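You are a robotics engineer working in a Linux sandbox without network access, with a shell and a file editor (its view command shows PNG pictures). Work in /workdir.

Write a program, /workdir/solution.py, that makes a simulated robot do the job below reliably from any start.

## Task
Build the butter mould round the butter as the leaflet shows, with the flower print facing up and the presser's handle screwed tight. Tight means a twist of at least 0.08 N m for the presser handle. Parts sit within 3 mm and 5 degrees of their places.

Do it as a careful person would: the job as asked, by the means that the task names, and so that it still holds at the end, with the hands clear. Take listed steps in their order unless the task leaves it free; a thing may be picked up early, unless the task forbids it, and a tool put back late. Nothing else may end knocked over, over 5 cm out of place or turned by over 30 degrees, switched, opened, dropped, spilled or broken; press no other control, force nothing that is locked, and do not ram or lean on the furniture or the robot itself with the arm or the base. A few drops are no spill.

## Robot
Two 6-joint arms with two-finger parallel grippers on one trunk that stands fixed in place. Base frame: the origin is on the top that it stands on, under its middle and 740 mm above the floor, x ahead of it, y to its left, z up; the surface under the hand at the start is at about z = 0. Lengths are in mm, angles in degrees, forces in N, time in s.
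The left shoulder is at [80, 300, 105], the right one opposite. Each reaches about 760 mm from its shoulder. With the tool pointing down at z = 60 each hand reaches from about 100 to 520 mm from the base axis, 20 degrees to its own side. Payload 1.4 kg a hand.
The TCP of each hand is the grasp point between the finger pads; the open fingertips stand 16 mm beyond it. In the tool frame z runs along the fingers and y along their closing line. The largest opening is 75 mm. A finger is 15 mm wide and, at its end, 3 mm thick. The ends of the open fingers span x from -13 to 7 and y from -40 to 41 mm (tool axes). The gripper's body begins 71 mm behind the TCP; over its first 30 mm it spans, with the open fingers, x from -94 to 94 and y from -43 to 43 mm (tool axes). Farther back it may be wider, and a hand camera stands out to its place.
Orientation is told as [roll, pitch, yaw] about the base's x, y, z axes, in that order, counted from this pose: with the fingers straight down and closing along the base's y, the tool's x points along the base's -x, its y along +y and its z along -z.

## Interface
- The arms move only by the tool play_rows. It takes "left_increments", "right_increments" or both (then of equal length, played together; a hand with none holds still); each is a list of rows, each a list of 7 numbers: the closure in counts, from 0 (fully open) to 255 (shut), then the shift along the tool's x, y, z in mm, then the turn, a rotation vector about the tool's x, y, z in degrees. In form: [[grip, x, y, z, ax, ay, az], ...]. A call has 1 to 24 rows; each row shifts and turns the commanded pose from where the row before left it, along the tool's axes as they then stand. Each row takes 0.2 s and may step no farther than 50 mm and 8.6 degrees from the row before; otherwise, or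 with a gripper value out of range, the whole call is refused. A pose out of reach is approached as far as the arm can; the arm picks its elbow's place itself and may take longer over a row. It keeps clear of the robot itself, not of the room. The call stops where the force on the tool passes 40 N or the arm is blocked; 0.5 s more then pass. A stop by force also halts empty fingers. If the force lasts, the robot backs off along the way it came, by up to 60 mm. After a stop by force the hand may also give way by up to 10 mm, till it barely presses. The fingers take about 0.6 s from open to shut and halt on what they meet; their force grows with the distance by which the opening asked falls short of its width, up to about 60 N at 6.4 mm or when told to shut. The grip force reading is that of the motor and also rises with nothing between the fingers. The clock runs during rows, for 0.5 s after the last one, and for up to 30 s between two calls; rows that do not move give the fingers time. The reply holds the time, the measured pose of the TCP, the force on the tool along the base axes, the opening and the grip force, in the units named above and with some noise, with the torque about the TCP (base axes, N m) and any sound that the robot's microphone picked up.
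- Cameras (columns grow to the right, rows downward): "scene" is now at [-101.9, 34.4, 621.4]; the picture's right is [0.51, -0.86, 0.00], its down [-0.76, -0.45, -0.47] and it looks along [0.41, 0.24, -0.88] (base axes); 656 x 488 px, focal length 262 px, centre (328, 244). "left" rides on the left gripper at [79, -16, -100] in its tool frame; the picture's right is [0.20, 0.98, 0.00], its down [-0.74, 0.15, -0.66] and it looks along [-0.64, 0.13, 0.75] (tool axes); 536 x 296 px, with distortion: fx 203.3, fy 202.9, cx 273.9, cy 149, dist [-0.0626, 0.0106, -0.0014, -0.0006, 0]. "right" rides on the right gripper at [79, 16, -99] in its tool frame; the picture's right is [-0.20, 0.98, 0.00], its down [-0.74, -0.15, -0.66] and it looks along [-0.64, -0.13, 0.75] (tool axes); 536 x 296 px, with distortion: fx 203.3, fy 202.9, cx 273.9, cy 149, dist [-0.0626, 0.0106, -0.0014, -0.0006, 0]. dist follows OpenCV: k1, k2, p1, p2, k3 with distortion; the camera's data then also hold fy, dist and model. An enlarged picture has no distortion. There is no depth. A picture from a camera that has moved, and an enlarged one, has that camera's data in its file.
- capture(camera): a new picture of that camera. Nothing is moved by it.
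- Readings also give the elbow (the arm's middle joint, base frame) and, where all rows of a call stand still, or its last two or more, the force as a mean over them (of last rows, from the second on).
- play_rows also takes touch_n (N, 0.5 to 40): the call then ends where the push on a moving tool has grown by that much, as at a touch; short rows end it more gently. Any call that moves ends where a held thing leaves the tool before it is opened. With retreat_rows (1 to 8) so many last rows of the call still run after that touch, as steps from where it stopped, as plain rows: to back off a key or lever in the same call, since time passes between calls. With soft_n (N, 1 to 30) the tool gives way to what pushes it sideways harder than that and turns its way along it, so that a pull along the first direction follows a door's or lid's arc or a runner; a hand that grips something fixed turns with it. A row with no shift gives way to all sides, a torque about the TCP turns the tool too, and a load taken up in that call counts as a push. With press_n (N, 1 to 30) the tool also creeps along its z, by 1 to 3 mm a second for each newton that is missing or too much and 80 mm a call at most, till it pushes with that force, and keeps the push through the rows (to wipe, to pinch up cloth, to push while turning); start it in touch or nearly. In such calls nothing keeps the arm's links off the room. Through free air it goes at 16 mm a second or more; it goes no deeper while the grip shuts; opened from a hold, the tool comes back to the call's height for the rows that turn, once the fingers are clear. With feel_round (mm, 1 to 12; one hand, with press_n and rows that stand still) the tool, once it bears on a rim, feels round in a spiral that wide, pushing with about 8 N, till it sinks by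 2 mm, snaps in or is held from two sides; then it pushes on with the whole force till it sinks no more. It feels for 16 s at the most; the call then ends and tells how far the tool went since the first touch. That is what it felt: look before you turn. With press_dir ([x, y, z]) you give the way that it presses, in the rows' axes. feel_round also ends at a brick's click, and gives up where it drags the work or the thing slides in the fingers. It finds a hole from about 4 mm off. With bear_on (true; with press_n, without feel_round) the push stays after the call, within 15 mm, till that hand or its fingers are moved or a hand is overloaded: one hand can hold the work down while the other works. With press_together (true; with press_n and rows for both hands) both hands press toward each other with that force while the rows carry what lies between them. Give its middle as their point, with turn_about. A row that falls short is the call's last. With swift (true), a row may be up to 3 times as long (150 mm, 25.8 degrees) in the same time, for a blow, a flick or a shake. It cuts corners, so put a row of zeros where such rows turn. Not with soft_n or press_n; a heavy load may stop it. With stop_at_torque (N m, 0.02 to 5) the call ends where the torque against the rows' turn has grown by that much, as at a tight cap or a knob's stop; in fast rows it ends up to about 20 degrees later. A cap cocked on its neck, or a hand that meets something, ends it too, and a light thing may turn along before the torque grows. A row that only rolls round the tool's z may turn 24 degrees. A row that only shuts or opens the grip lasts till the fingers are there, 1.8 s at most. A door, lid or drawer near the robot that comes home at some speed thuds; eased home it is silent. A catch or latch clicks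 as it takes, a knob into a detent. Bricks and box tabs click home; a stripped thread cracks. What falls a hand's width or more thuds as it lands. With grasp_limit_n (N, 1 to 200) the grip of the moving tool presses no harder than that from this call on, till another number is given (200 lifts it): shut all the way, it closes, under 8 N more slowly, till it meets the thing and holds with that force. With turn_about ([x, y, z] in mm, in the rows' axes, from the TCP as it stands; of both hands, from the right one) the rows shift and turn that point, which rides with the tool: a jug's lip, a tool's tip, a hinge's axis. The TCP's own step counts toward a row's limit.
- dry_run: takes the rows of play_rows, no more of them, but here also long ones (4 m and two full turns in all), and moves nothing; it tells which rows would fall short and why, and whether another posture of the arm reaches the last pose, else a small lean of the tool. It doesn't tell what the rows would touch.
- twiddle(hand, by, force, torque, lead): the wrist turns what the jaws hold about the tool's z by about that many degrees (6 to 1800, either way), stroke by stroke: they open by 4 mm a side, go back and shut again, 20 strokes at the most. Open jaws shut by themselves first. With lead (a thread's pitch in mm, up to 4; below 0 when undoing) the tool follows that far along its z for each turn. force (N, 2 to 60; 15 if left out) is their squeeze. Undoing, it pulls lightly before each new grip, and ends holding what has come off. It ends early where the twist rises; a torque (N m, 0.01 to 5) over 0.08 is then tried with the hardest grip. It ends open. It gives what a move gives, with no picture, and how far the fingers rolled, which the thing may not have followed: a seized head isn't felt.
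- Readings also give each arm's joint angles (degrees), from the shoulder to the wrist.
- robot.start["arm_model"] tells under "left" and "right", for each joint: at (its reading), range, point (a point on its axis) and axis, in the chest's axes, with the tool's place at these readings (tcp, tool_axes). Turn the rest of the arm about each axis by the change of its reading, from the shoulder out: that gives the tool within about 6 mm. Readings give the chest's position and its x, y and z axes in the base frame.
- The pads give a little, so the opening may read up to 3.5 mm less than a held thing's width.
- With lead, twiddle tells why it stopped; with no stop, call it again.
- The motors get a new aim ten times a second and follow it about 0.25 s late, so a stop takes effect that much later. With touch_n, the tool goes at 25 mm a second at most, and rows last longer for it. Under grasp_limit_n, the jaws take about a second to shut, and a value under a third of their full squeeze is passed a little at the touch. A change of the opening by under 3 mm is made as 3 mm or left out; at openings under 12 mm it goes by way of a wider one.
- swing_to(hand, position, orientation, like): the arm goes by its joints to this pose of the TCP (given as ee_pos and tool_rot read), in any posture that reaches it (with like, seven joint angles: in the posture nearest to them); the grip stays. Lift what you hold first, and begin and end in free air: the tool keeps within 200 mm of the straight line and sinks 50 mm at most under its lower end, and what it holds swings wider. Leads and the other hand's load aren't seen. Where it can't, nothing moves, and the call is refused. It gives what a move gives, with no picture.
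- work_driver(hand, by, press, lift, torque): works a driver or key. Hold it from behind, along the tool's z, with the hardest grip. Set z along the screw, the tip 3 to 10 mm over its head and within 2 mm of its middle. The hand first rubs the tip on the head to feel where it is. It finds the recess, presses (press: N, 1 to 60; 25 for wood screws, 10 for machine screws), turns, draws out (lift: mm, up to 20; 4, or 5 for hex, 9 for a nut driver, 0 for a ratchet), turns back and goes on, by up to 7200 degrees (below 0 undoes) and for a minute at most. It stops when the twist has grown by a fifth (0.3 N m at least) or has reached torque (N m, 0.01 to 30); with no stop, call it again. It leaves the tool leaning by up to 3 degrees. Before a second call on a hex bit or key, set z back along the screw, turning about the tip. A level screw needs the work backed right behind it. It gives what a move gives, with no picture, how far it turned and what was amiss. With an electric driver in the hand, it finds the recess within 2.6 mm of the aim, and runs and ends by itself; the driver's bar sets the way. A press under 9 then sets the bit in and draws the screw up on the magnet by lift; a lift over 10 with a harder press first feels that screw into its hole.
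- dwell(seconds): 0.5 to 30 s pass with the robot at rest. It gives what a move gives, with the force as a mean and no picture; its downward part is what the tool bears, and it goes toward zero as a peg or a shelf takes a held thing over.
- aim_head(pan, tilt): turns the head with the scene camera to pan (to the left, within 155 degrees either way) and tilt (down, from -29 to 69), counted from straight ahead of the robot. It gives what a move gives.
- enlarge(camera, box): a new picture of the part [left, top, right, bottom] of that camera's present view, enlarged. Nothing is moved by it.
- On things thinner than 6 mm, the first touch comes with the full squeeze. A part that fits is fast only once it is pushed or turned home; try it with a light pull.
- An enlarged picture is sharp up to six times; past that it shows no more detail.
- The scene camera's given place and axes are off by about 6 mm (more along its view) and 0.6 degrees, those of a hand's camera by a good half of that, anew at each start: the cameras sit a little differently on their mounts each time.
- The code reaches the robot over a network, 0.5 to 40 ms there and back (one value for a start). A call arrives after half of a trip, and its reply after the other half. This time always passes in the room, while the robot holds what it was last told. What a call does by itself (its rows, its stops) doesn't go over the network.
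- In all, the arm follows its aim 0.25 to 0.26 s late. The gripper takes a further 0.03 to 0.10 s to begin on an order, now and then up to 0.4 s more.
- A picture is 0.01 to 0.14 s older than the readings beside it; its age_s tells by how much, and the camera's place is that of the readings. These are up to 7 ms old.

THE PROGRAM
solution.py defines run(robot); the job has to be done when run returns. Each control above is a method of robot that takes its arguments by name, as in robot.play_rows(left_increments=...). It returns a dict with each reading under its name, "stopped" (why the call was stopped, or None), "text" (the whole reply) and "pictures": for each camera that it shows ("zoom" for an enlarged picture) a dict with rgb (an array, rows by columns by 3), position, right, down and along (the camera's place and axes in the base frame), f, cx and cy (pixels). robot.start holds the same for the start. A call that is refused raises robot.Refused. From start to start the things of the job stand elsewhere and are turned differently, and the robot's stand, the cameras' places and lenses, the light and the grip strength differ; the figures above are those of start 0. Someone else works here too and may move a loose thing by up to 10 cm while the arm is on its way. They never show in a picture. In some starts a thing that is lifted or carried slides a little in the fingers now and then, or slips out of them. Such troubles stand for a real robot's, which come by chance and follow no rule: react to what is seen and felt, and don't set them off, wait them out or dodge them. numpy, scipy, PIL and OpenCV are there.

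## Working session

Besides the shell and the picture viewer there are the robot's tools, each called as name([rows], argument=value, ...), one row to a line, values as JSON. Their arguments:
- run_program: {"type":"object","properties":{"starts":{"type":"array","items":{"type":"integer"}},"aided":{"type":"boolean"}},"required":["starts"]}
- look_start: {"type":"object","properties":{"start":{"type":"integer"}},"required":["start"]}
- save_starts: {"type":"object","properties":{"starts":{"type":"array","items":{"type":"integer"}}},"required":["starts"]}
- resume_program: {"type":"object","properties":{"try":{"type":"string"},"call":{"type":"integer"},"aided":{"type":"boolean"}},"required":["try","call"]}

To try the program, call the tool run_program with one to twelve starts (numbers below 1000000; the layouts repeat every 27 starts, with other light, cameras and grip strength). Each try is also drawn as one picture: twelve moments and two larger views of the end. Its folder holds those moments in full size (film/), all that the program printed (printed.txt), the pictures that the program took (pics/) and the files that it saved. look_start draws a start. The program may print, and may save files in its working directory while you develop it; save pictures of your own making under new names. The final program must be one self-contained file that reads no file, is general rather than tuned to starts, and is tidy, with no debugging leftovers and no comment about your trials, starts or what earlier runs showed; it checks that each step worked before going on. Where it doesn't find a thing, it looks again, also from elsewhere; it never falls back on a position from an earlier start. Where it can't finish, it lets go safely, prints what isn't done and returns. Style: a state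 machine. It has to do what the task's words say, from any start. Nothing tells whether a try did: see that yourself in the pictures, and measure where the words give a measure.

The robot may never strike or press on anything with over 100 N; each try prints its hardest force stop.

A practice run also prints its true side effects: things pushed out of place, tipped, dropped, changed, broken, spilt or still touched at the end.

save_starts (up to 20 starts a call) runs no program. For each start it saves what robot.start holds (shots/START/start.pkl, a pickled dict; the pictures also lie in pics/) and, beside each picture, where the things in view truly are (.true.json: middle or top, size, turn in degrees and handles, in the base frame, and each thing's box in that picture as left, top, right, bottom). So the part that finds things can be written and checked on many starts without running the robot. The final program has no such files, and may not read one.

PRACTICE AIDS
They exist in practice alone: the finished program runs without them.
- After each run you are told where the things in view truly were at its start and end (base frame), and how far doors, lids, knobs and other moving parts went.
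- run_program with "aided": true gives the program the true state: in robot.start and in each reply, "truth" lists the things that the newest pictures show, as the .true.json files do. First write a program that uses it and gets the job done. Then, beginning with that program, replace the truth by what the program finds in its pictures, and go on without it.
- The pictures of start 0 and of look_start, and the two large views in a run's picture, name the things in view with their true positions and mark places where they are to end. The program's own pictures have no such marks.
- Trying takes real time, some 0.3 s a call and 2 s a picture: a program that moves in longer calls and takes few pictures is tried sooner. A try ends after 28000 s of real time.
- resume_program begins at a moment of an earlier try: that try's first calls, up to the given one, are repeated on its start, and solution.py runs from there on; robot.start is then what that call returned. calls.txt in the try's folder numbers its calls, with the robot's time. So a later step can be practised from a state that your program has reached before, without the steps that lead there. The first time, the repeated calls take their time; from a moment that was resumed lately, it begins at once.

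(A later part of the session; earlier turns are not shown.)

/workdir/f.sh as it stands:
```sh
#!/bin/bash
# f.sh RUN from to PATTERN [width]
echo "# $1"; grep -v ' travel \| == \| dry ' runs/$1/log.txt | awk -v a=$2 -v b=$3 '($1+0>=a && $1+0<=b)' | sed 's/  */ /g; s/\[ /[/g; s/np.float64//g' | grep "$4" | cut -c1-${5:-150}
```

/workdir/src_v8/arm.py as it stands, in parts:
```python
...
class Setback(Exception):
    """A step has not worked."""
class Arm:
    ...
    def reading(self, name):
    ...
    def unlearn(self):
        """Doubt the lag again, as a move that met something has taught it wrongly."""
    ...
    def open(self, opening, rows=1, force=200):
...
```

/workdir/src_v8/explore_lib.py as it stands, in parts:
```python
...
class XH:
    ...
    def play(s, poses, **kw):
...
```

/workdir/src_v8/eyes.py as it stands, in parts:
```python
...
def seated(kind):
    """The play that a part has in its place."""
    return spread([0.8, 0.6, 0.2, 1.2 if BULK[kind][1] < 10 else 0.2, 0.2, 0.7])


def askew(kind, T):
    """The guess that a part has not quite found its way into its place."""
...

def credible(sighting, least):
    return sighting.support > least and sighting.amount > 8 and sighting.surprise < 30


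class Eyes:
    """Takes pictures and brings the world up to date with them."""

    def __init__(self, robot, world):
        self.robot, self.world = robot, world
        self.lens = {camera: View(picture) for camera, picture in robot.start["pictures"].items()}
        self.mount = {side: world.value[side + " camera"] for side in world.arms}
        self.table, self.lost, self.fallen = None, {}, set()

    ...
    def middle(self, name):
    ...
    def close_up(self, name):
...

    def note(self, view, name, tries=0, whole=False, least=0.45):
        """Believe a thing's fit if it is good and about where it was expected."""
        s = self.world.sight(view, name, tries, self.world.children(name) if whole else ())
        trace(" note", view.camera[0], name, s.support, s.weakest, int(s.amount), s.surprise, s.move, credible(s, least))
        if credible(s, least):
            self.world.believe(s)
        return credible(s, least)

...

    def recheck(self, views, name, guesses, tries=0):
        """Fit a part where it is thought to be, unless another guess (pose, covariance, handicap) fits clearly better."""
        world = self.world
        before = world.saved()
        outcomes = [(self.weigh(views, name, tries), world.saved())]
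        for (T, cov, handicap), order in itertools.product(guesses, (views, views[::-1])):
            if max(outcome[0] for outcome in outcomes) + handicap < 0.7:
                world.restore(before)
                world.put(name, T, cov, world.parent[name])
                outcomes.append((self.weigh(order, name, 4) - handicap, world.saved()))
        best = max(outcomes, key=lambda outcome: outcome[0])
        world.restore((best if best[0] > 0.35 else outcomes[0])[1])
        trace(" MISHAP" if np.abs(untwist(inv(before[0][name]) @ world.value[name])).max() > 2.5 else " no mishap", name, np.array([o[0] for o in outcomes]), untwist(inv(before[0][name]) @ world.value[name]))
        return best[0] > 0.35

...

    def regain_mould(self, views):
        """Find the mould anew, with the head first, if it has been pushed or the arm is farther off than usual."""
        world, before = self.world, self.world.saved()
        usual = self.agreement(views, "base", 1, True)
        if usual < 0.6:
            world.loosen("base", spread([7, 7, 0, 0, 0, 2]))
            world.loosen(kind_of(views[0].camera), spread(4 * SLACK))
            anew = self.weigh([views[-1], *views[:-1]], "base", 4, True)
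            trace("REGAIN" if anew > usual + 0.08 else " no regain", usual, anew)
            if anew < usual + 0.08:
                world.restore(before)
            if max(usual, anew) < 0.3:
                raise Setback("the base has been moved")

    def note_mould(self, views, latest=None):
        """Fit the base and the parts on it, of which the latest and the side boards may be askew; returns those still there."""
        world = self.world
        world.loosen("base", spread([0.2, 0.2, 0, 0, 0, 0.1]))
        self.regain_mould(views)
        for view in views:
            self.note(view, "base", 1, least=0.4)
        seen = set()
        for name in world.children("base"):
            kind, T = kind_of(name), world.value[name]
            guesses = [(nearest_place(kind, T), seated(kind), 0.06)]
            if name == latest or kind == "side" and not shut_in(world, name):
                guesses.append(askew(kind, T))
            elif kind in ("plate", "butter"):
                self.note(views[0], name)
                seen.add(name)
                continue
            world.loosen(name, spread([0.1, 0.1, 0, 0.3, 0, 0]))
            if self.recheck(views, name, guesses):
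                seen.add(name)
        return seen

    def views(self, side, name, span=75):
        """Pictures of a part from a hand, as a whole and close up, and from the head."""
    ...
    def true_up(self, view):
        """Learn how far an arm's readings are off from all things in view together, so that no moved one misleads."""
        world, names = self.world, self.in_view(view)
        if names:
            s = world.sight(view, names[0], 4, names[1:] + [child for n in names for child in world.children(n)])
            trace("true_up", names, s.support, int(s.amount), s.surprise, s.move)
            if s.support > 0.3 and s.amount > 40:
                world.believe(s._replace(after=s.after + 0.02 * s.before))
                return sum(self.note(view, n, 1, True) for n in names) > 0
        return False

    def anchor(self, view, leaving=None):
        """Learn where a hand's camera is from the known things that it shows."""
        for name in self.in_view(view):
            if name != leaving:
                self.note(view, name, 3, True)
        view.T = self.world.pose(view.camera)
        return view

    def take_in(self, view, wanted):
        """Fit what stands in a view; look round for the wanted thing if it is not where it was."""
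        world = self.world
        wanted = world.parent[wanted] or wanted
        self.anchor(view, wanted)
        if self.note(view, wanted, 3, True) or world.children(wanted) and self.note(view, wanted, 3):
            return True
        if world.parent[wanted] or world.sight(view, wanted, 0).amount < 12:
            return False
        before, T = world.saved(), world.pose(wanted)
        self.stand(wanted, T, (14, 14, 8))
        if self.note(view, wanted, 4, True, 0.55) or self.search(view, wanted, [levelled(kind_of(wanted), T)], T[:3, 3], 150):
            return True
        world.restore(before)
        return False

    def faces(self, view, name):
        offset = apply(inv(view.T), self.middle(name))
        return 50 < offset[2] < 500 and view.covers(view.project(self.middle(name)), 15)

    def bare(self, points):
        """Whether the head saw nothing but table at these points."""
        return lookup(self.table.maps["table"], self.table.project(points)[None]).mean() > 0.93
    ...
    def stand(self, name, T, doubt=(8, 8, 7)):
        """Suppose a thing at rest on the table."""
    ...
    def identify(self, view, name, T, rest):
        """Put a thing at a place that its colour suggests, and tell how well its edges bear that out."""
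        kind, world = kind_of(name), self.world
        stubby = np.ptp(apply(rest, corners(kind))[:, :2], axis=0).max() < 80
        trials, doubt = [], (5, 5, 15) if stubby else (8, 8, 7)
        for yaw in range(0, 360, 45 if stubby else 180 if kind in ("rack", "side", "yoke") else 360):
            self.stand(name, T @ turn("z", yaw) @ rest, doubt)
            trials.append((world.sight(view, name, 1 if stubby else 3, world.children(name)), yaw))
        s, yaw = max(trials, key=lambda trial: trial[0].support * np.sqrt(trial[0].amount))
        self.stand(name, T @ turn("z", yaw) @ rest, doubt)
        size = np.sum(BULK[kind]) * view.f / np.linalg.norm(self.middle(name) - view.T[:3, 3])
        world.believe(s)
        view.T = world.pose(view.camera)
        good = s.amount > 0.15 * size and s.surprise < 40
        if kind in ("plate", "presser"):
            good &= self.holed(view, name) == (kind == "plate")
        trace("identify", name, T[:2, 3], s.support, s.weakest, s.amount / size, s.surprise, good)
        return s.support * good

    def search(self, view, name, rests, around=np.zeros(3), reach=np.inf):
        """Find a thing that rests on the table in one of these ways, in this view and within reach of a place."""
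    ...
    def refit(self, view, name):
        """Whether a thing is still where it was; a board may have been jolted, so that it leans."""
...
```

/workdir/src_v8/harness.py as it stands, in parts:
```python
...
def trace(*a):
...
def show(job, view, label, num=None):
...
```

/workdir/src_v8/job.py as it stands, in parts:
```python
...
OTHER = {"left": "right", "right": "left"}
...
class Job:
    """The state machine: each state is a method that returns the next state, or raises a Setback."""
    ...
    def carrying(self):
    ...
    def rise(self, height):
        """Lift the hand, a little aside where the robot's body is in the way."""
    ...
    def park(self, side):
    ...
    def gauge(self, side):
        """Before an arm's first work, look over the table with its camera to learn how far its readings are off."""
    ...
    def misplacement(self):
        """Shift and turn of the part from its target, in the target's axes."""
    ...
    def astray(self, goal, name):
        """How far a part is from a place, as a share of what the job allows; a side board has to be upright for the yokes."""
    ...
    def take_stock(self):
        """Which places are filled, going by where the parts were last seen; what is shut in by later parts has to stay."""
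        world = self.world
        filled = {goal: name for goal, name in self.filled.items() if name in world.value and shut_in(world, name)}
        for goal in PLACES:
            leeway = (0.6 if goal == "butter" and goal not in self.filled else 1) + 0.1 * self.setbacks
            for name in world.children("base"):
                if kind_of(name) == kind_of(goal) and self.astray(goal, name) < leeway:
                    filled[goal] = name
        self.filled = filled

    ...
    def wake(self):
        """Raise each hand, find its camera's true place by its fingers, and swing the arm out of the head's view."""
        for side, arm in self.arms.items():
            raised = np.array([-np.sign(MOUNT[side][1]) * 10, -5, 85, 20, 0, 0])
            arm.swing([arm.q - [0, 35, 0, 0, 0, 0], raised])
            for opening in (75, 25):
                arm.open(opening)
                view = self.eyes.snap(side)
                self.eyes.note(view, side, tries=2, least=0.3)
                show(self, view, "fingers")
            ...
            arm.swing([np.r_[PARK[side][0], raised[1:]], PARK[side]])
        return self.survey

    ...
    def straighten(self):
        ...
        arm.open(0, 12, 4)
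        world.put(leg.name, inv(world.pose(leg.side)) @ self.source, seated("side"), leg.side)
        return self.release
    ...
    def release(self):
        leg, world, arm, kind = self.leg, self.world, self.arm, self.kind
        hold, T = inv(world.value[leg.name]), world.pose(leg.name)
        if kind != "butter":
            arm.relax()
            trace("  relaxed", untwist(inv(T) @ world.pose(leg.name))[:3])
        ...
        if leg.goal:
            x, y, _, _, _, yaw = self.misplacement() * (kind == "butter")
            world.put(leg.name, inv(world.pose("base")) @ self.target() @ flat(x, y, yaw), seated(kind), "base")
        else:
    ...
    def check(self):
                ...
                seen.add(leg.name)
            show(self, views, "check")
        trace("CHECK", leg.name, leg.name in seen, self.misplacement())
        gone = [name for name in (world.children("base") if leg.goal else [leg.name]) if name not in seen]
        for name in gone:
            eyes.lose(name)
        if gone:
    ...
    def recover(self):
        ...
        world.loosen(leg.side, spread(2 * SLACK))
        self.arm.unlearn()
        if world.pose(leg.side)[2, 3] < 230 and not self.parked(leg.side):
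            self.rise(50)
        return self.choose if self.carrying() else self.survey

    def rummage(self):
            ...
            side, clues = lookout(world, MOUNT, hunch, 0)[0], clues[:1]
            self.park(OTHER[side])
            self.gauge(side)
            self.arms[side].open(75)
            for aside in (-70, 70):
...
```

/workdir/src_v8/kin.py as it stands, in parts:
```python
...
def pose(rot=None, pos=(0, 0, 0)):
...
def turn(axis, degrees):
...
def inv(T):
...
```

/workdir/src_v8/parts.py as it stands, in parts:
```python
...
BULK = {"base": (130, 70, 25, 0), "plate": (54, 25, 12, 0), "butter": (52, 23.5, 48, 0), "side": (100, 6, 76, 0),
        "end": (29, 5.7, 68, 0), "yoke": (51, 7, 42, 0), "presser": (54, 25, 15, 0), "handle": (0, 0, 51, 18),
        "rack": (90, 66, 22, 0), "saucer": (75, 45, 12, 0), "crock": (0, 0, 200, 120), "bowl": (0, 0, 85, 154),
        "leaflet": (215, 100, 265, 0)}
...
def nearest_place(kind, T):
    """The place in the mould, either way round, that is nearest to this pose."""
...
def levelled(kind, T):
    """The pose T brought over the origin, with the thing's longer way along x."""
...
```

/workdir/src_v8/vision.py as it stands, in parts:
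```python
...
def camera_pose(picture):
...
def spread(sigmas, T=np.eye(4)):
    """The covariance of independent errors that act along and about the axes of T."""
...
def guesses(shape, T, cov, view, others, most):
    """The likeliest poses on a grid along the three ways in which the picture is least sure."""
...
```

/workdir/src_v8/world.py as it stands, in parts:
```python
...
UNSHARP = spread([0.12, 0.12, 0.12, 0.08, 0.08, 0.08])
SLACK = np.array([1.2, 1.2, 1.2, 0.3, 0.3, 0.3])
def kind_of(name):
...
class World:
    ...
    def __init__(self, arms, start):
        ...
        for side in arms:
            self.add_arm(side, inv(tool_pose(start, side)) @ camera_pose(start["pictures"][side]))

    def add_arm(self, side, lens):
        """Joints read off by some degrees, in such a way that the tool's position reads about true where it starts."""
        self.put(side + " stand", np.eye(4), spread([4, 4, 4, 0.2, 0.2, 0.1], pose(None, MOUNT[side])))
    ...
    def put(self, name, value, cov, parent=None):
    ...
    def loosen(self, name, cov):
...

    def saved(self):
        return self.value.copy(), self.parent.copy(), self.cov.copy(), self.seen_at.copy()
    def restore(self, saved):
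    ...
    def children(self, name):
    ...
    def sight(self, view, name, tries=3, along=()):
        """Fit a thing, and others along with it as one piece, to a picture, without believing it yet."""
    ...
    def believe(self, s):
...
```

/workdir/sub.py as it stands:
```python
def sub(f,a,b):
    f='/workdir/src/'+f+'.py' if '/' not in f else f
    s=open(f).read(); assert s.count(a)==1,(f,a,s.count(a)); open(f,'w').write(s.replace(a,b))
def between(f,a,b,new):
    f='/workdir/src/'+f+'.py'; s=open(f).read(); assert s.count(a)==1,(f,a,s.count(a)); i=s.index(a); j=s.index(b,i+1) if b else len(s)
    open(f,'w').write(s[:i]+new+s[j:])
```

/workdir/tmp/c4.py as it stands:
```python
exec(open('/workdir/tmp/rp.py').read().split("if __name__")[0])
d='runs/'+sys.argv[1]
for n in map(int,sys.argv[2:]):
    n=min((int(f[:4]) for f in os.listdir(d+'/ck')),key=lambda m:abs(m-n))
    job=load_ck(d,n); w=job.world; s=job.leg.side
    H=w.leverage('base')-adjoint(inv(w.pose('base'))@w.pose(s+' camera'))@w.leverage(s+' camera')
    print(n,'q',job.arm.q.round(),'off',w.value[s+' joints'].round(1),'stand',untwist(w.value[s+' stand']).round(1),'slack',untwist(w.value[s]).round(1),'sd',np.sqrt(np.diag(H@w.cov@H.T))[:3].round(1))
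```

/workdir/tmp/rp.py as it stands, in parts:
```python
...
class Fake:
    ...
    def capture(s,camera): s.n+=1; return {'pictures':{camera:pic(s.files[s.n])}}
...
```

```bash
cd /workdir; grep "== grasp butter" runs/042_start183/log.txt runs/042_start181/log.txt; grep -rl "butter" runs/0[12]*/printed.txt 2>/dev/null | head -3
cat > tmp/e1.py <<'EOF'
PATIENCE=1
class Done(Exception): pass
def close(self):
    arm=self.arm
    for start,opening in [(50,45.1),(48.3,45.1),(49.4,44.5),(48.8,43.9)]:
        arm.open(54,3); arm.open(start,3)
        arm.grip=int(round(255*(1-opening/75))); out=[]
        for k in range(4):
            arm.play([arm.aim],True,grasp_limit_n=200); out.append((arm.reply['time_s'],arm.reading('opening'),arm.reading('finger_force')))
        r=self.robot.capture(camera=arm.side); t=r['truth']; t=t['things'] if isinstance(t,dict) else t
        print(start,opening,out,[{k:v for k,v in x.items() if k not in('box','centre','size')} for x in t if 'block' in x['name']])
    arm.open(60,3); self.rise(60)
    raise Done
Job.close=close
EOF
n=$(grep "== grasp butter" runs/042_start183/log.txt | head -1 | awk '{printf "%04d",$1}'); python3 build.py dev runs/042_start183/ck/$n.pkl - tmp/e1.py; echo $n
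```

```text
runs/042_start183/log.txt:  70    82 == grasp butter
runs/042_start181/log.txt:  87   110 == grasp butter
runs/010_start0/printed.txt
runs/015_start0/printed.txt
runs/015_start1/printed.txt
2561 lines
0070
```

resume_program(try="042_start183", call=70, aided=true)

```text
start 183: the program ran to its end; ended at 113 s after 35 calls; force stops 0; side effects: none; picture: runs/043_start183/film.png
truly, at the start (base frame, mm): butter mould base middle [327.0, 22.0, 18.0], turned -61.0 degrees; flower print plate middle [186.0, -211.0, 6.0], turned -170.0 degrees; chilled butter block middle [212.0, -408.0, 24.0], turned 112.0 degrees; grooved side board middle [320.0, 283.0, 46.0], turned -84.0 degrees; end board middle [234.0, 227.0, 42.0], turned 6.0 degrees; clamping yoke middle [452.0, 329.0, 21.0], turned -148.0 degrees; grooved side board middle [275.0, 278.0, 46.0], turned -84.0 degrees; end board middle [224.0, 320.0, 42.0], turned 6.0 degrees; clamping yoke middle [379.0, 476.0, 21.0], turned -24.0 degrees; presser plate middle [386.0, -448.0, 15.0], turned 84.0 degrees; presser handle middle [250.0, -271.0, 17.0], turned 102.0 degrees; butter saucer middle [371.0, -219.0, 6.0], turned -84.0 degrees; board rack middle [275.0, 278.0, 11.0], turned -84.0 degrees; cream crock middle [548.0, 524.0, 97.0], turned -84.0 degrees; leaflet middle [660.0, 179.0, 133.0], turned -89.0 degrees; milk setting bowl middle [639.0, -422.0, 42.0], turned -84.0 degrees
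truly, at the end (base frame, mm): butter mould base middle [327.0, 22.0, 18.0], turned -61.0 degrees; flower print plate middle [327.0, 22.0, 34.0], turned 120.0 degrees; chilled butter block middle [212.0, -408.0, 24.0], turned 112.0 degrees; grooved side board middle [320.0, 283.0, 46.0], turned -84.0 degrees; end board middle [234.0, 227.0, 42.0], turned 6.0 degrees; clamping yoke middle [452.0, 329.0, 21.0], turned -148.0 degrees; grooved side board middle [275.0, 278.0, 46.0], turned -84.0 degrees; end board middle [224.0, 320.0, 42.0], turned 6.0 degrees; clamping yoke middle [379.0, 476.0, 21.0], turned -24.0 degrees; presser plate middle [386.0, -448.0, 15.0], turned 84.0 degrees; presser handle middle [250.0, -271.0, 17.0], turned 102.0 degrees; butter saucer middle [371.0, -219.0, 6.0], turned -84.0 degrees; milk setting bowl middle [639.0, -422.0, 42.0], turned -84.0 degrees
50 45.1 [(90.0, 45.4, 3.3), (90.8, 45.4, 3.1), (91.5, 45.4, 3.5), (92.2, 45.4, 3.2)] [{'name': 'chilled butter block', 'yaw': 112.0, 'tilt': 0, 'foot_top_z': [0.0, 48.0]}]
48.3 45.1 [(96.1, 44.5, 6.7), (96.8, 44.5, 6.3), (97.5, 44.5, 6.6), (98.2, 44.5, 6.4)] [{'name': 'chilled butter block', 'yaw': 112.0, 'tilt': 0, 'foot_top_z': [0.0, 48.0]}]
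49.4 44.5 [(101.7, 44.5, 6.5), (102.4, 44.5, 5.4), (103.2, 44.5, 6.0), (103.9, 44.5, 5.8)] [{'name': 'chilled butter block', 'yaw': 112.0, 'tilt': 0, 'foot_top_z': [0.0, 48.0]}]
48.8 43.9 [(107.1, 44.5, 5.5), (107.8, 44.5, 6.1), (108.5, 44.5, 6.0), (109.3, 44.5, 6.4)] [{'name': 'chilled butter block', 'yaw': 112.0, 'tilt': 0, 'foot_top_z': [0.0, 48.0]}]
Traceback (most recent call last):
  File "solution.py", line 2540, in run
    job.run(getattr(job, ENTER or state))
    ~~~~~~~^^^^^^^^^^^^^^^^^^^^^^^^^^^^^^
  File "solution.py", line 1923, in run
    state = state()
  File "solution.py", line 2173, in grasp
    self.close()
    ~~~~~~~~~~^^
  File "solution.py", line 2560, in close
    raise Done
<run_path>.Done
```

```bash
cd /workdir; sed -i 's/for start,opening in .*/for start,opening in [(50,42.7)]:/; s/    raise Done/    raise SystemExit/' tmp/e1.py; sed -i 's/^class Done.*//; s/    raise SystemExit/    self.setbacks=9; self.give_up=self.finish; raise Setback("x")/' tmp/e1.py; python3 build.py dev runs/042_start183/ck/0070.pkl - tmp/e1.py
```

```text
2561 lines
```

resume_program(try="042_start183", call=70, aided=true)

```text
start 183: the program ran to its end; ended at 102 s after 16 calls; force stops 0; side effects: none; picture: runs/044_start183/film.png
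truly, at the start (base frame, mm): butter mould base middle [327.0, 22.0, 18.0], turned -61.0 degrees; flower print plate middle [186.0, -211.0, 6.0], turned -170.0 degrees; chilled butter block middle [212.0, -408.0, 24.0], turned 112.0 degrees; grooved side board middle [320.0, 283.0, 46.0], turned -84.0 degrees; end board middle [234.0, 227.0, 42.0], turned 6.0 degrees; clamping yoke middle [452.0, 329.0, 21.0], turned -148.0 degrees; grooved side board middle [275.0, 278.0, 46.0], turned -84.0 degrees; end board middle [224.0, 320.0, 42.0], turned 6.0 degrees; clamping yoke middle [379.0, 476.0, 21.0], turned -24.0 degrees; presser plate middle [386.0, -448.0, 15.0], turned 84.0 degrees; presser handle middle [250.0, -271.0, 17.0], turned 102.0 degrees; butter saucer middle [371.0, -219.0, 6.0], turned -84.0 degrees; board rack middle [275.0, 278.0, 11.0], turned -84.0 degrees; cream crock middle [548.0, 524.0, 97.0], turned -84.0 degrees; leaflet middle [660.0, 179.0, 133.0], turned -89.0 degrees; milk setting bowl middle [639.0, -422.0, 42.0], turned -84.0 degrees
truly, at the end (base frame, mm): butter mould base middle [327.0, 22.0, 18.0], turned -61.0 degrees; flower print plate middle [327.0, 22.0, 34.0], turned 120.0 degrees; chilled butter block middle [211.0, -408.0, 24.0], turned 112.0 degrees; grooved side board middle [320.0, 283.0, 46.0], turned -84.0 degrees; end board middle [234.0, 227.0, 42.0], turned 6.0 degrees; clamping yoke middle [452.0, 329.0, 21.0], turned -148.0 degrees; grooved side board middle [275.0, 278.0, 46.0], turned -84.0 degrees; end board middle [224.0, 320.0, 42.0], turned 6.0 degrees; clamping yoke middle [379.0, 476.0, 21.0], turned -24.0 degrees; presser plate middle [386.0, -448.0, 15.0], turned 84.0 degrees; presser handle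 middle [250.0, -271.0, 17.0], turned 102.0 degrees
50 42.7 [(90.1, 43.7, 12.2), (90.8, 43.7, 12.1), (91.6, 43.7, 11.9), (92.3, 43.7, 11.5)] [{'name': 'chilled butter block', 'yaw': 112.0, 'tilt': 0, 'foot_top_z': [0.0, 48.0]}]
The mould is built and its handle is tight.
```

```bash
cd /workdir
cat > tmp/c11.py <<'EOF'
import glob,numpy as np,collections
rows=[]
for d in sorted(glob.glob('/workdir/runs/04[012]_*')):
    st=None
    for l in open(d+'/log.txt'):
        w=l.split()
        if len(w)>3 and w[2]=='==': st=w[3]
        elif len(w)>7 and w[2]=='note' and w[3] in 'lr' and st in('approach','carry','scout') and w[-1]=='True':
            k=5 if w[5] not in('1','2') else 6
            rows.append((w[4],float(w[k]),float(w[k+1]),int(w[k+2]),float(w[k+3]),d[14:],w[0]))
print(len(rows))
for kind in sorted({r[0] for r in rows}):
    a=np.array([r[1:3] for r in rows if r[0]==kind]); print(kind,len(a),np.percentile(a[:,0],[2,10,50]).round(2),np.percentile(a[:,1],[2,10,50]).round(2))
for r in rows:
    if r[2]<0.33 and r[3]>25: print(*r)
EOF
python3 tmp/c11.py | head -70
```

```text
1586
base 450 [0.53 0.62 0.79] [0.28 0.52 0.71]
butter 78 [0.71 0.87 0.96] [0.39 0.74 0.95]
end 8 [0.77 0.77 0.88] [0.7  0.72 0.84]
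handle 182 [0.5  0.62 0.73] [0.46 0.59 0.73]
plate 42 [0.72 0.83 0.93] [0.52 0.61 0.91]
presser 134 [0.62 0.7  0.83] [0.43 0.63 0.78]
rack 318 [0.55 0.65 0.75] [0.49 0.58 0.7 ]
side 15 [0.62 0.74 0.8 ] [0.26 0.51 0.78]
yoke 359 [0.52 0.61 0.71] [0.28 0.47 0.67]
base 0.59 0.25 158 4.58 040_start50 334
base 0.77 0.28 89 2.05 040_start54 128
yoke 0.58 0.3 34 3.99 040_start54 218
base 0.51 0.06 89 7.27 040_start54 227
base 0.46 0.26 213 2.3 040_start54 306
side 0.58 0.17 133 10.45 040_start54 500
base 0.53 0.16 273 17.76 040_start54 712
base 0.67 0.17 86 9.65 040_start54 987
yoke 0.57 0.19 34 2.1 040_start57 453
yoke 0.6 0.32 28 0.05 040_start58 442
yoke 0.52 0.15 38 0.48 040_start62 299
yoke 0.49 0.26 34 0.31 040_start62 518
yoke 0.71 0.2 57 6.24 040_start74 402
presser 0.58 0.12 62 2.69 040_start74 511
yoke 0.74 0.31 47 0.33 040_start77 424
base 0.91 0.32 78 0.51 041_start137 80
yoke 0.74 0.22 53 0.46 041_start137 288
butter 0.76 0.31 34 0.14 041_start140 71
yoke 0.63 0.29 47 5.84 041_start144 389
base 0.57 0.29 132 0.2 041_start144 460
yoke 0.67 0.24 33 1.66 041_start148 391
yoke 0.72 0.31 52 2.32 041_start149 381
base 0.65 0.08 122 0.99 042_start162 148
base 0.77 0.32 94 0.79 042_start162 158
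yoke 0.54 0.18 34 2.29 042_start162 186
base 0.53 0.06 89 3.3 042_start162 195
rack 0.56 0.13 101 2.97 042_start162 318
base 0.57 0.18 256 5.7 042_start162 369
presser 0.54 0.12 55 4.74 042_start162 593
yoke 0.71 0.31 45 0.13 042_start171 393
base 0.49 0.25 101 3.22 042_start173 65
yoke 0.57 0.28 33 0.84 042_start175 363
butter 0.78 0.25 32 0.24 042_start181 87
yoke 0.65 0.31 45 1.62 042_start183 391
```

```bash
cd /workdir; ./f.sh 042_start162 14 60 "identify\|true_up\|note [lr]\|LEG\|SETB\|STOP" 130 | head -40;  ./f.sh 042_start162 140 200 "true_up\|note [lr] \(base\|yoke\|rack\)\|LEG\|SETB\|STOP\|REGAIN" 110 | head -30; python3 tmp/c4.py 042_start162 60 120 160 200 330 600
```

```text
# 042_start162
 16 28 identify base [214. 528.] 0.21 0.17 0.91 4.66 True
 17 28 identify base [430. 372.] 0.94 0.90 1.12 0.81 True
 18 28 identify rack [190. 504.] 0.78 0.77 2.32 3.55 True
 19 28 identify butter [485. 192.] 0.98 0.98 0.35 0.98 True
 20 28 identify plate [170. -53.] 0.59 0.49 0.79 0.92 False
 21 28 identify plate [86. 101.] 0.96 0.95 0.76 1.04 True
 22 28 identify presser [170. -53.] 0.94 0.91 0.76 0.29 True
 23 28 identify yoke 1 [370. 775.] 0.80 0.81 0.74 0.43 True
 24 28 identify yoke 2 [240. 660.] 0.80 0.77 0.48 0.74 True
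 25 28 identify handle [350. -40.] 0.86 0.87 0.33 2.27 True
 25 28 LEG plate left plate lean 10.00 [-1.74 0. 19.39] 4.17 [434.24 371.79 27.99] 50
 28 41 true_up ['base', 'rack', 'butter', 'yoke 1', 'yoke 2'] 0.75 404 4.83 [-17.66 -10.61 31.58 -3.69 7.35 -2.1 ]
 28 41 note l base 0.83 0.78 83 1.40 [-1.81 -1.16 1.87 -0.2 0.44 -0.12] True
 28 41 note l rack 0.76 0.67 221 1.83 [-0.05 -0.17 1.1 -0.29 -0.15 0.1 ] True
 28 41 note l butter 0.93 0.92 28 0.56 [0.61 -0.61 -0.89 0.03 -0.01 0.04] True
 28 41 note l yoke 1 0.79 0.80 33 0.07 [-0.17 -0.06 -0.18 -0.03 0.02 0.01] True
 28 41 note l yoke 2 0.76 0.72 33 0.01 [-0.03 -0.03 -0.01 0. -0.01 -0. ] True
 28 41 LEG plate left plate lean -5.00 [-41.13 0. 18.96] 8.53 [433.42 371.73 28.02] 50
 31 48 note l presser 0.18 0.32 8 0.34 [0.84 2.79 -1.06 0.17 -0.04 0. ] False
 31 48 note l handle 0.72 0.73 19 8.04 [-8.88 8.68 -4.12 0.2 0.33 0.97] True
 31 48 note l plate 0.90 0.78 50 0.88 [-0.52 1.96 0.37 -0.07 0.04 0.28] True
 34 49 note l plate 0.93 0.91 61 2.02 [0.83 -0.88 -0.26 0. 0.03 0.13] True
 34 49 note l plate 0.95 0.94 113 0.36 [-0.04 -0.07 -0.05 0.01 0.05 0.14] True
 35 51 STOPPED reach , approached as far as the arm can: row 3 (row 3: the arm would meet the robot's body; short by 4.0 mm and 0.
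 35 51 SETBACK the left arm fell short
 53 65 LEG plate right None lean 0.00 [-0. 0. 18.5] 8.60 [255. -135. 0.] 50
 56 78 true_up ['presser', 'plate', 'handle'] 0.79 89 0.53 [-3.13 -2.31 -0.3 -0.59 0.05 2.42]
 56 78 note r presser 0.82 0.80 45 0.05 [-0.2 0.03 0.35 -0.01 -0.02 0.02] True
 56 78 note r plate 0.76 0.62 37 0.05 [0.08 -0.08 -0.27 -0.06 -0.03 0. ] True
 56 78 note r handle 0.78 0.80 6 0.02 [0.3 0.03 -0.03 0. -0.06 -0.02] False
 56 78 LEG plate right None lean 0.00 [-0. 0. 18.5] 7.53 [255. -135. 0.] 50
 59 83 note r base 0.73 0.73 10 0.32 [1.32 -1.63 1.94 -0.18 0.1 0.18] True
 59 83 note r rack 0.00 0.00 0 0.00 [0. 0. 0. 0. 0. 0.] False
 59 83 note r butter 0.66 0.45 28 0.30 [0.82 1.05 0.16 -0.04 -0.05 0.12] True
 59 83 note r plate 0.82 0.54 61 3.61 [1.47 0.4 2.93 0.43 0. -0.19] True
# 042_start162
 141 165 note l base 0.91 0.89 114 3.15 [-0.03 -0.6 0.91 -0.03 0.01 0.01] True
 141 165 note l base 0.90 0.85 141 0.40 [0.06 -0.04 0.15 -0.01 0.02 0.04] True
 145 168 note l base 0.92 0.89 98 0.28 [-0.17 0.4 -0.05 0.06 0.04 -0.01] True
 145 168 note l base 0.95 0.89 179 0.53 [-0.32 -0.02 0.02 0.05 0.07 0.01] True
 145 168 LEG butter left butter lean 5.00 [-0.87 0. 32.51] 0.22 [433.52 371.51 40. ] 47
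 148 173 note l base 0.65 0.08 122 0.99 [-0.25 1.35 -1.19 0.18 0.24 0.16] True
 148 173 note l rack 0.61 0.60 108 2.66 [-3. 2.03 -2.61 0.34 0.16 -0.26] True
 158 186 note l base 0.77 0.32 94 0.79 [-0.04 -1.12 -0.54 -0.05 0.05 0.09] True
 162 187 note l base 0.93 0.93 79 0.24 [-0.02 -0.16 0.26 0.03 0.07 0.08] True
 162 187 note l base 0.94 0.86 82 0.09 [-0.02 -0.02 0.01 -0.05 0.02 0.04] True
 167 190 note l base 0.91 0.89 80 4.01 [-0.15 0.36 -0.95 0.07 0.11 0.07] True
 167 190 note l base 0.91 0.90 88 1.27 [0.09 0.07 -0.37 0.01 -0.1 0.01] True
 173 194 note l base 0.90 0.89 82 5.20 [0.07 1.3 0.69 0.07 -0.03 -0.02] True
 173 194 note l base 0.94 0.95 88 1.49 [-0.09 0.25 0.14 -0.01 0.08 -0.12] True
 179 199 note l base 0.89 0.88 79 4.19 [-0.39 -1.64 -0.17 -0.14 0.1 0.04] True
 179 199 note l base 0.91 0.73 118 0.96 [-0.2 -0.13 -0.21 0.03 0.02 0.11] True
 183 202 note l base 0.82 0.60 72 3.73 [-0.64 -1.79 -0.41 -0.19 0.09 0.09] True
 183 202 note l base 0.88 0.86 154 8.61 [-2.54 -0.1 -0.45 0.08 0.39 0.13] True
 183 202 LEG side 2 left side A lean 10.00 [-73.26 -0. 72.89] 0.23 [428.62 339.93 20.03] 12
 186 207 note l yoke 1 0.35 0.15 14 0.56 [1.52 -0.13 0.15 0.01 -0.08 -0.14] False
 186 207 note l yoke 2 0.54 0.18 34 2.29 [-0.29 -2.24 1.36 -0.25 0.08 0.06] True
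 186 207 note l rack 0.75 0.77 148 11.81 [-4.06 2.35 0.76 0.24 0.17 -0.05] True
 195 219 note l base 0.53 0.06 89 3.30 [-0.11 -2.43 0.13 -0.28 0.07 0.15] True
 199 220 note l base 0.93 0.86 82 2.87 [-7.34 -1.82 -1.42 0.36 0.25 0.54] True
 199 220 note l base 0.95 0.89 142 0.61 [-0.33 0.04 -0.12 0.03 0.02 0.06] True
 199 220 REGAIN 0.48 0.83
 199 220 note l base 0.91 0.89 36 0.04 [0.05 0.01 0.01 -0.01 -0.02 0.01] True
 199 220 note l base 0.96 0.96 62 0.08 [-0. -0.02 0.02 -0.02 0.02 0. ] True
59 q [86. 40. 57. 81. -0.  5.] off [-0.4  0.5  0.  -0.5  0.2  2.1] stand [-0.8 -1.   0.9 -0.  -0.1 -0. ] slack [ 0.7 -0.4  0.5  0.2 -0.1  0. ] sd [0.7 0.6 1.1]
129 q [10. 18. 98. 47. -2. 21.] off [ 0.2  0.8  0.3  7.2 -1.5 -1.8] stand [31.2  5.2 -4.7  0.5  0.  -0. ] slack [ 0.1  1.2 -1.9 -0.1  0.1 -0.1] sd [0.3 0.1 0.2]
159 q [10. 21. 87. 59. -1. 21.] off [ 0.1  0.8 -0.2  7.9 -1.6 -1.8] stand [31.7  5.4 -6.8  0.5  0.  -0. ] slack [-0.  -0.7 -0.5  0.   0.   0. ] sd [0.7 0.6 0.7]
196 q [ 2. 31. 64. 66. -1. 12.] off [ 0.3  0.6 -0.2  8.2 -1.5 -1.5] stand [31.9  3.6 -8.2  0.5 -0.  -0. ] slack [ 0.9 -1.2  0.1  0.2  0.1  0. ] sd [1.4 0.8 0.8]
328 q [ 15.   4.  83.  79.  14. -63.] off [ 0.4  0.8 -0.3  8.2 -1.4 -1.4] stand [31.6  3.6 -7.8  0.4 -0.1  0. ] slack [-1.5 -1.2 -1.1  0.4 -0.  -0.2] sd [0.7 0.8 0.7]
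600 q [-81.  21.  95.  53.  -9.  76.] off [ 0.6  0.8 -0.4  8.3 -1.3 -1.4] stand [31.4  1.9 -8.3  0.4 -0.2  0. ] slack [-0.5 -0.9 -0.3 -0.1  0.1  0.2] sd [2.6 1.5 2.9]
```

```bash
cd /workdir; cat > tmp/c12.py <<'EOF'
import glob,numpy as np,collections,re
R=collections.defaultdict(list)
for d in sorted(glob.glob('/workdir/runs/04[012]_*')):
    st=None; last=None
    for l in open(d+'/log.txt'):
        w=l.split()
        if len(w)>3 and w[2]=='==': st=w[3]
        elif len(w)>7 and w[2]=='note' and w[3] in 'lr' and w[-1]=='True' and w[4] in('base','rack') and w[0]!=last and st:
            last=w[0]
            if int(w[7])<50 or float(w[6])<0.5: continue
            m=[float(x) for x in re.search(r'\[(.*)\]',l)[1].split()]
            R[st].append([float(w[8]),*m])
for st,a in R.items():
    a=np.array(a); print(st,len(a),'surprise',a[:,0].mean().round(1),np.percentile(a[:,0],[50,90,99]).round(1),'rms',np.sqrt((a[:,1:]**2).mean(0)).round(2),'p99',np.percentile(np.linalg.norm(a[:,1:4],axis=1),[90,99]).round(1))
EOF
python3 tmp/c12.py; grep -c REGAIN runs/04[12]_*/log.txt | tr '\n' ' ' | sed 's/runs.//g; s/.log.txt//g'
```

```text
true_up 59 surprise 0.2 [0.1 0.5 1.7] rms [0.57 0.64 0.53 0.1  0.12 0.08] p99 [1.8 3.1]
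line_up 524 surprise 1.4 [0.8 3.2 7.9] rms [0.61 0.65 0.39 0.06 0.05 0.08] p99 [1.2 3.2]
push 101 surprise 1.3 [0.7 3.6 6.1] rms [0.36 0.52 0.33 0.04 0.04 0.07] p99 [1.1 2.6]
check 234 surprise 1.0 [0.6 2.1 4.4] rms [0.88 0.62 0.44 0.16 0.09 0.06] p99 [1.3 4. ]
carry 295 surprise 1.8 [1.3 4.  8.7] rms [1.47 1.55 1.1  0.16 0.14 0.16] p99 [3.3 7.1]
approach 199 surprise 2.4 [ 1.2  5.9 10.8] rms [2.12 1.54 2.66 0.33 0.22 0.15] p99 [4.4 8.7]
scout 26 surprise 0.6 [0.4 1.6 2.8] rms [6.04 6.41 5.4  0.39 0.88 1.34] p99 [23.3 29.5]
rummage 20 surprise 2.4 [ 1.4  4.  10.9] rms [1.37 2.19 1.33 0.18 0.2  0.16] p99 [4.1 5.7]
regrip 16 surprise 0.8 [0.7 1.4 1.7] rms [2.42 1.53 1.1  0.58 0.68 0.31] p99 [4.5 4.6]
041_start136:0 041_start137:0 041_start140:0 041_start141:0 041_start142:2 041_start144:0 041_start145:0 041_start146:0 041_start147:0 041_start148:2 041_start149:0 041_start151:1 042_start162:6 042_start164:0 042_start171:1 042_start173:0 042_start174:1 042_start175:1 042_start179:0 042_start180:0 042_start181:0 042_start183:2 042_start184:2 042_start186:0 
```

```bash
cd /workdir; cat > /tmp/ed.py <<'EOF'
from sub import *
between('eyes','def credible(','class Eyes:','')
between('eyes','    def note(self, view, name','    def recheck(','''    def note(self, view, name, tries=0, along=(), least=(0.45, 0.3)):
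        """Believe a thing's fit if it is about where it was expected and has this much support, in all and in its weakest way."""
        s = self.world.sight(view, name, tries, along)
        credible = s.support > least[0] and s.weakest > least[1] and s.amount > 8 and s.surprise < 30
        trace(" note", view.camera[0], name, s.support, s.weakest, int(s.amount), s.surprise, s.move, credible)
        if credible:
            self.world.believe(s)
        return credible

    def agreement(self, views, name, tries=0, along=()):
        """How well a thing fits these pictures about where it is thought to be, from 0 to 1."""
        sightings = [self.world.sight(view, name, tries, along) for view in views]
        weights = np.array([min(s.amount, 40) for s in sightings])
        trace("  whole", np.array([(s.support, s.weakest) for s in sightings]).ravel()) if name == "base" else 0
        return (weights @ [(s.support + s.weakest) / 2 for s in sightings] + 0.38 * 10) / (weights.sum() + 10)

    def weigh(self, views, name, tries, along=()):
        """Fit a thing to these pictures in turn, and tell how well the outcome agrees with all of them."""
        for view in views:
            self.note(view, name, tries, along, (0.35, 0))
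        return self.agreement(views, name, 0, along)

''')
between('eyes','    def regain_mould(','    def note_mould(','''    def regain_mould(self, views, latest):
        """Find the mould anew, with the head first, if it has been pushed or the arm is farther off than usual."""
        world, before = self.world, self.world.saved()
        settled = [name for name in world.children("base") if name != latest]
        usual = self.agreement(views, "base", 1, settled)
        if usual < 0.6:
            world.loosen("base", spread([7, 7, 0, 0, 0, 2]))
            world.loosen(kind_of(views[0].camera), spread(4 * SLACK))
            anew = self.weigh([views[-1], *views[:-1]], "base", 4, settled)
            trace("REGAIN" if anew > usual + 0.08 else " no regain", usual, anew)
            if anew < usual + 0.08:
                world.restore(before)
            if max(usual, anew) < 0.3:
                raise Setback("the base has been moved")

''')
sub('eyes','''        self.regain_mould(views)
        for view in views:
            self.note(view, "base", 1, least=0.4)''','''        self.regain_mould(views, latest)
        for view in views:
            self.note(view, "base", 1, least=(0.4, 0))''')
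sub('eyes','self.note(view, n, 1, True) for n','self.note(view, n, 1, world.children(n)) for n')
sub('eyes','''                self.note(view, name, 3, True)''','''                self.note(view, name, 3, self.world.children(name))''')
between('eyes','    def take_in(','    def faces(','''    def take_in(self, view, wanted):
        """Fit what stands in a view; if the wanted thing is not where it was, doubt the arm first, then look round for it."""
        world, side = self.world, kind_of(view.camera)
        wanted = world.parent[wanted] or wanted
        self.anchor(view, wanted)
        before, T, load = world.saved(), world.pose(wanted), world.children(wanted)
        if self.note(view, wanted, 3, load) or load and self.note(view, wanted, 3):
            return True
        if side in world.arms:
            world.loosen(side, spread(3 * SLACK))
            if self.note(view, wanted, 4, load, (0.55, 0.4)):
                return True
            world.restore(before)
        if world.parent[wanted] or world.sight(view, wanted, 0).amount < 12:
            return False
        self.stand(wanted, T, (14, 14, 8))
        if self.note(view, wanted, 4, load, (0.55, 0.4)) or self.search(view, wanted, [levelled(kind_of(wanted), T)], T[:3, 3], 150):
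            return True
        world.restore(before)
        return False

''')
sub('eyes','''        s, yaw = max(trials, key=lambda trial: trial[0].support * np.sqrt(trial[0].amount))
        self.stand(name, T @ turn("z", yaw) @ rest, doubt)
        size = np.sum(BULK[kind]) * view.f / np.linalg.norm(self.middle(name) - view.T[:3, 3])
        world.believe(s)
''','''        s, yaw = max(trials, key=lambda trial: trial[0].support * np.sqrt(trial[0].amount))
        self.stand(name, T @ turn("z", yaw) @ rest, 5 * np.array(doubt))
        size = np.sum(BULK[kind]) * view.f / np.linalg.norm(self.middle(name) - view.T[:3, 3])
        world.believe(s._replace(before=s.H @ world.cov @ s.H.T + UNSHARP))
''')
sub('eyes','''    """The play that a part has in its place."""
    return spread([0.8, 0.6, 0.2, 1.2 if BULK[kind][1] < 10 else 0.2, 0.2, 0.7])''','''    """The play that a part has in its place."""
    if kind == "butter":
        return spread([2.5, 1.5, 0.2, 0.2, 0.2, 1.5])
    return spread([0.8, 0.6, 0.2, 1.2 if BULK[kind][1] < 10 else 0.2, 0.2, 0.7])''')
sub('eyes','''            guesses.append(askew(kind, T))
        return self.recheck([view], name, guesses, 2)''','''            guesses.append(askew(kind, T))
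            if kind == "butter":
                world.put(name, nearest_place(kind, T), seated(kind), "base")
        return self.recheck([view], name, guesses, 2)''')
sub('job','tries=2, least=0.3)','tries=2, least=(0.3, 0))')
sub('job','''        hold, T = inv(world.value[leg.name]), world.pose(leg.name)
        if kind != "butter":''','''        hold, T = inv(world.value[leg.name]), world.pose(leg.name)
        x, y, _, _, _, yaw = self.misplacement() * (kind == "butter")
        if kind != "butter":''')
sub('job','''            x, y, _, _, _, yaw = self.misplacement() * (kind == "butter")
            world.put(leg.name, inv(''','''            world.put(leg.name, inv(''')
sub('job','''            show(self, views, "check")
''','''            show(self, views, "check")
        if leg.goal == "butter":
            self.park(leg.side)
            eyes.refit(eyes.close_up("butter"), "butter")
''')
sub('job','''leeway = (0.6 if goal == "butter" and goal not in self.filled else 1) + 0.1 * self.setbacks
''','''allowed = (0.5 if goal == "butter" and "side" not in map(kind_of, world.children("base")) else 1) + 0.1 * self.setbacks
''')
sub('job','self.astray(goal, name) < leeway','self.astray(goal, name) < allowed')
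sub('job','''            self.park(OTHER[side])
            for heading in''','''            self.park(OTHER[side])
            self.gauge(side)
            for heading in''')
EOF
python3 /tmp/ed.py; grep -n "\.note(\|\.weigh(\|agreement(\|credible" src/*.py | grep -v "def "
```

```text
src/eyes.py:67:        credible = s.support > least[0] and s.weakest > least[1] and s.amount > 8 and s.surprise < 30
src/eyes.py:68:        trace(" note", view.camera[0], name, s.support, s.weakest, int(s.amount), s.surprise, s.move, credible)
src/eyes.py:69:        if credible:
src/eyes.py:71:        return credible
src/eyes.py:83:            self.note(view, name, tries, along, (0.35, 0))
src/eyes.py:84:        return self.agreement(views, name, 0, along)
src/eyes.py:90:        outcomes = [(self.weigh(views, name, tries), world.saved())]
src/eyes.py:95:                outcomes.append((self.weigh(order, name, 4) - handicap, world.saved()))
src/eyes.py:110:        usual = self.agreement(views, "base", 1, settled)
src/eyes.py:114:            anew = self.weigh([views[-1], *views[:-1]], "base", 4, settled)
src/eyes.py:127:            self.note(view, "base", 1, least=(0.4, 0))
src/eyes.py:135:                self.note(views[0], name)
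src/eyes.py:163:                return sum(self.note(view, n, 1, world.children(n)) for n in names) > 0
src/eyes.py:170:                self.note(view, name, 3, self.world.children(name))
src/eyes.py:180:        if self.note(view, wanted, 3, load) or load and self.note(view, wanted, 3):
src/eyes.py:184:            if self.note(view, wanted, 4, load, (0.55, 0.4)):
src/eyes.py:190:        if self.note(view, wanted, 4, load, (0.55, 0.4)) or self.search(view, wanted, [levelled(kind_of(wanted), T)], T[:3, 3], 150):
src/eyes.py:350:                agreement = self.weigh(views, name, 1)
src/eyes.py:358:            self.weigh(views, name, 0)
src/job.py:196:                self.eyes.note(view, side, tries=2, least=(0.3, 0))
src/job.py:403:            elif eyes.weigh(views, leg.name, 1) > 0.4:
src/job.py:460:        seen = eyes.weigh(views, "handle", 1) > 0.35
```

```bash
cd /workdir; cat > /tmp/ed.py <<'EOF'
from sub import *
sub('world','''camera_pose(start["pictures"][side]))

''','''camera_pose(start["pictures"][side]))
        self.first_cov = self.cov.copy()

''')
sub('world','''    def saved(self):''','''    def unsettle(self, side):
        """Doubt an arm's readings as much as at the start."""
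        at = slice(self.slot[side + " stand"].start, self.slot[side + " joints"].stop)
        self.cov[at, at] += self.first_cov[at, at]

    def saved(self):''')
sub('job','''        self.arm.unlearn()
''','''        self.arm.unlearn()
        if self.setbacks % 4 == 3 and not self.carrying():
            world.unsettle(leg.side)
            self.trued.discard(leg.side)
''')
EOF
python3 /tmp/ed.py; ./f.sh 042_start164 150 290 "TRUTH\|pushed\|SETB\|watch \[\|LEG\|CHECK\|ERR\|relaxed\|opened" 140 | cut -c1-130 | head -90
```

```text
# 042_start164
 151 160 TRUTH side(388,96,58 y25 t0)
 151 160 opened [0.15 -0.67 0.32] 15.90
 156 163 ERR check side [-0.33 -0.6 -0.01] tilt 0.20 0
 160 166 ERR check side [-0.39 -0.56 -0.02] tilt 0.23 0
 160 166 CHECK side 2 True [0.49 0.23 -0.02 0.16 0.02 0.02]
 160 166 LEG side 1 left side B lean -10.00 [76.74 0. 72.8 ] 0.42 [422.01 33.23 19.76] 12
 166 172 ERR grasp side [-1.51 0.99 -0.18] tilt 0.29 0
 169 177 TRUTH side(368,398,46 y-92 t0)
 170 178 TRUTH side(367,397,63 y-92 t0)
 171 183 TRUTH side(415,18,95 y-155 t3)
 173 184 TRUTH side(416,28,73 y-155 t3)
 176 184 ERR watch side [2.5 0.31 3.19] tilt 0.99 3
 176 184 watch [0.63 8.39 18.2 -0.12 -1. 0.16] in hand [0.47 -0.17 -0.68 -0.21 -0.44 -0.3 ]
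 177 188 TRUTH side(416,33,70 y-155 t2)
 178 189 TRUTH side(416,36,69 y-155 t2)
 179 190 TRUTH side(416,35,71 y-155 t2)
 182 190 ERR watch side [1.01 0.52 2.86] tilt 0.45 2
 182 190 watch [-1.29 1.74 15.86 -0.27 -0.32 0.14] in hand [0.51 -0.19 -0.76 -0.21 -0.65 -0.29]
 183 193 TRUTH side(413,37,64 y-155 t2)
 184 194 TRUTH side(413,36,67 y-155 t2)
 187 194 ERR watch side [1.71 0.83 2.83] tilt 0.43 2
 187 194 watch [0.25 -0.77 11.83 -0.3 -0.23 0.08] in hand [0.54 -0.19 -0.83 -0.21 -0.71 -0.3 ]
 188 197 TRUTH side(412,36,63 y-155 t2)
 188 197 pushed 0 [0.52 -0.2 7.68 0.49 -0.03 0.13] [0.5, -2.0, 1.8]
 191 197 ERR watch side [2.18 0.78 3. ] tilt 0.23 2
 191 197 watch [0.59 -0.74 8. 0.3 -0.1 0.17] in hand [0.58 -0.19 -0.88 -0.21 -0.69 -0.31]
 192 203 TRUTH side(413,36,63 y-155 t2)
 193 204 pushed 1.00 [-1.08 -0.38 7.53 0.12 -0.01 0.24] [0.5, -2.2, 5.6]
 196 204 ERR watch side [1.66 0.78 2.76] tilt 0.14 2
 196 204 watch [0.24 -0.52 7.76 -0. -0.15 0.24] in hand [0.59 -0.19 -0.87 -0.2 -0.74 -0.32]
 198 212 pushed 2.00 [0.56 1.39 8.16 0.42 0.06 -0.05] [1.2, -1.9, 4.6]
 201 212 ERR watch side [1.74 0.13 2.97] tilt 0.16 2
 201 212 watch [0.12 0.29 7.97 0.23 -0.09 0.01] in hand [0.6 -0.19 -0.87 -0.17 -0.78 -0.32]
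 203 220 pushed 3.00 [-1.19 0.12 8.87 0.65 0.26 0.32] [2.0, -3.1, 3.4]
 206 220 ERR watch side [1.51 0.53 3.44] tilt 0.36 2
 206 220 watch [0.29 0.02 8.44 0.43 0.01 0.3 ] in hand [0.59 -0.19 -0.86 -0.16 -0.81 -0.33]
 206 220 SETBACK the side 1 does not go in
 207 223 TRUTH side(412,35,114 y-155 t2)
 207 223 LEG side 1 left side B lean -10.81 [77.15 0.18 71.84] 2.75 [421.69 33.36 19.77] 12
 208 225 TRUTH side(421,18,98 y-155 t2)
 210 226 TRUTH side(416,25,74 y-155 t2)
 213 226 ERR watch side [2.71 0.79 3.07] tilt 0.69 2
 213 226 watch [1.17 10.31 19.08 -0.59 -0.22 0.15] in hand [-0. 0. 0.09 0.02 -0.04 -0. ]
 214 230 TRUTH side(413,34,71 y-155 t2)
 215 231 TRUTH side(413,34,71 y-156 t2)
 216 232 TRUTH side(415,31,71 y-156 t2)
 219 232 ERR watch side [1.73 0.75 2.6 ] tilt 0.07 2
 219 232 watch [0.43 4.97 15.6 0.12 -0.09 -0.15] in hand [0.02 -0. 0.05 0.03 -0.08 -0. ]
 220 235 TRUTH side(414,34,68 y-156 t1)
 222 237 TRUTH side(413,37,65 y-156 t2)
 225 237 ERR watch side [1.33 -0.01 3.23] tilt 0.60 2
 225 237 watch [-0.03 -0.97 10.23 -0.5 0.12 -0.09] in hand [0.04 -0.01 -0.03 0.02 -0.12 0. ]
 226 239 TRUTH side(412,36,64 y-156 t2)
 228 241 TRUTH side(412,35,67 y-156 t2)
 231 241 ERR watch side [2.18 0.73 2.72] tilt 0.41 2
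 231 241 watch [1.11 -0.17 11.72 -0.27 -0.25 -0.04] in hand [0.05 -0.01 -0.02 0.03 -0.08 -0. ]
 232 244 TRUTH side(412,36,64 y-155 t2)
 233 244 TRUTH side(412,36,65 y-155 t2)
 236 244 ERR watch side [1.88 0.32 3.68] tilt 0.44 2
 236 244 watch [0.98 -0.7 10.68 -0.33 -0.21 0.08] in hand [0.06 -0.01 -0.05 0.03 -0.07 -0. ]
 237 247 TRUTH side(412,36,64 y-156 t2)
 242 249 ERR watch side [1.9 0.65 3.58] tilt 0.30 2
 242 249 watch [0.92 -0.94 9.58 -0.2 -0.16 0.03] in hand [0.06 -0.02 -0.09 0.04 -0.09 -0. ]
 243 252 TRUTH side(412,36,63 y-156 t2)
 243 252 pushed 0 [0.48 -0.29 8.13 0.5 0.02 0.02] [0.0, -2.2, 0.8]
 246 252 ERR watch side [1.82 0.66 3.47] tilt 0.31 2
 246 252 watch [0.95 -0.57 8.47 0.38 -0.1 0.02] in hand [0.08 -0.02 -0.12 0.04 -0.12 -0.01]
 247 258 TRUTH side(412,36,62 y-156 t2)
 248 260 pushed 1.00 [-0.4 -0.1 10.44 0.27 0.11 0.07] [0.7, -2.1, 6.7]
 251 260 ERR watch side [-0.1 0.11 0.56] tilt 2.95 2
 251 260 watch [4.79 -0.21 4.61 0.1 -2.98 -0.03] in hand [-1.21 0.05 1.83 0.11 -3.1 0.08]
 254 260 ERR watch side [-0. 0.06 0.68] tilt 2.77 2
 254 260 watch [4.57 -0.17 4.72 0.09 -2.81 -0.03] in hand [-1.3 0.08 1.98 0.14 -2.95 0.08]
 255 265 relaxed [0.54 0.7 0.66]
 257 267 opened [-0.21 0.81 0.9 ] 15.90
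 262 270 ERR check side [0.32 -0.2 0.36] tilt 1.56 2
 266 275 ERR check side [0.18 -0.24 0.42] tilt 1.96 2
 266 275 CHECK side 1 True [3.85 0.05 4.44 -0.05 -1.99 0.01]
 266 275 SETBACK the side 1 does not sit right
 281 290 LEG side 1 left side B lean 30.00 [-70. -0. 73.11] 0.74 [421.8 33.06 19.75] 12
 288 305 ERR grasp side [0.05 -0.27 0.19] tilt 2.20 2
```

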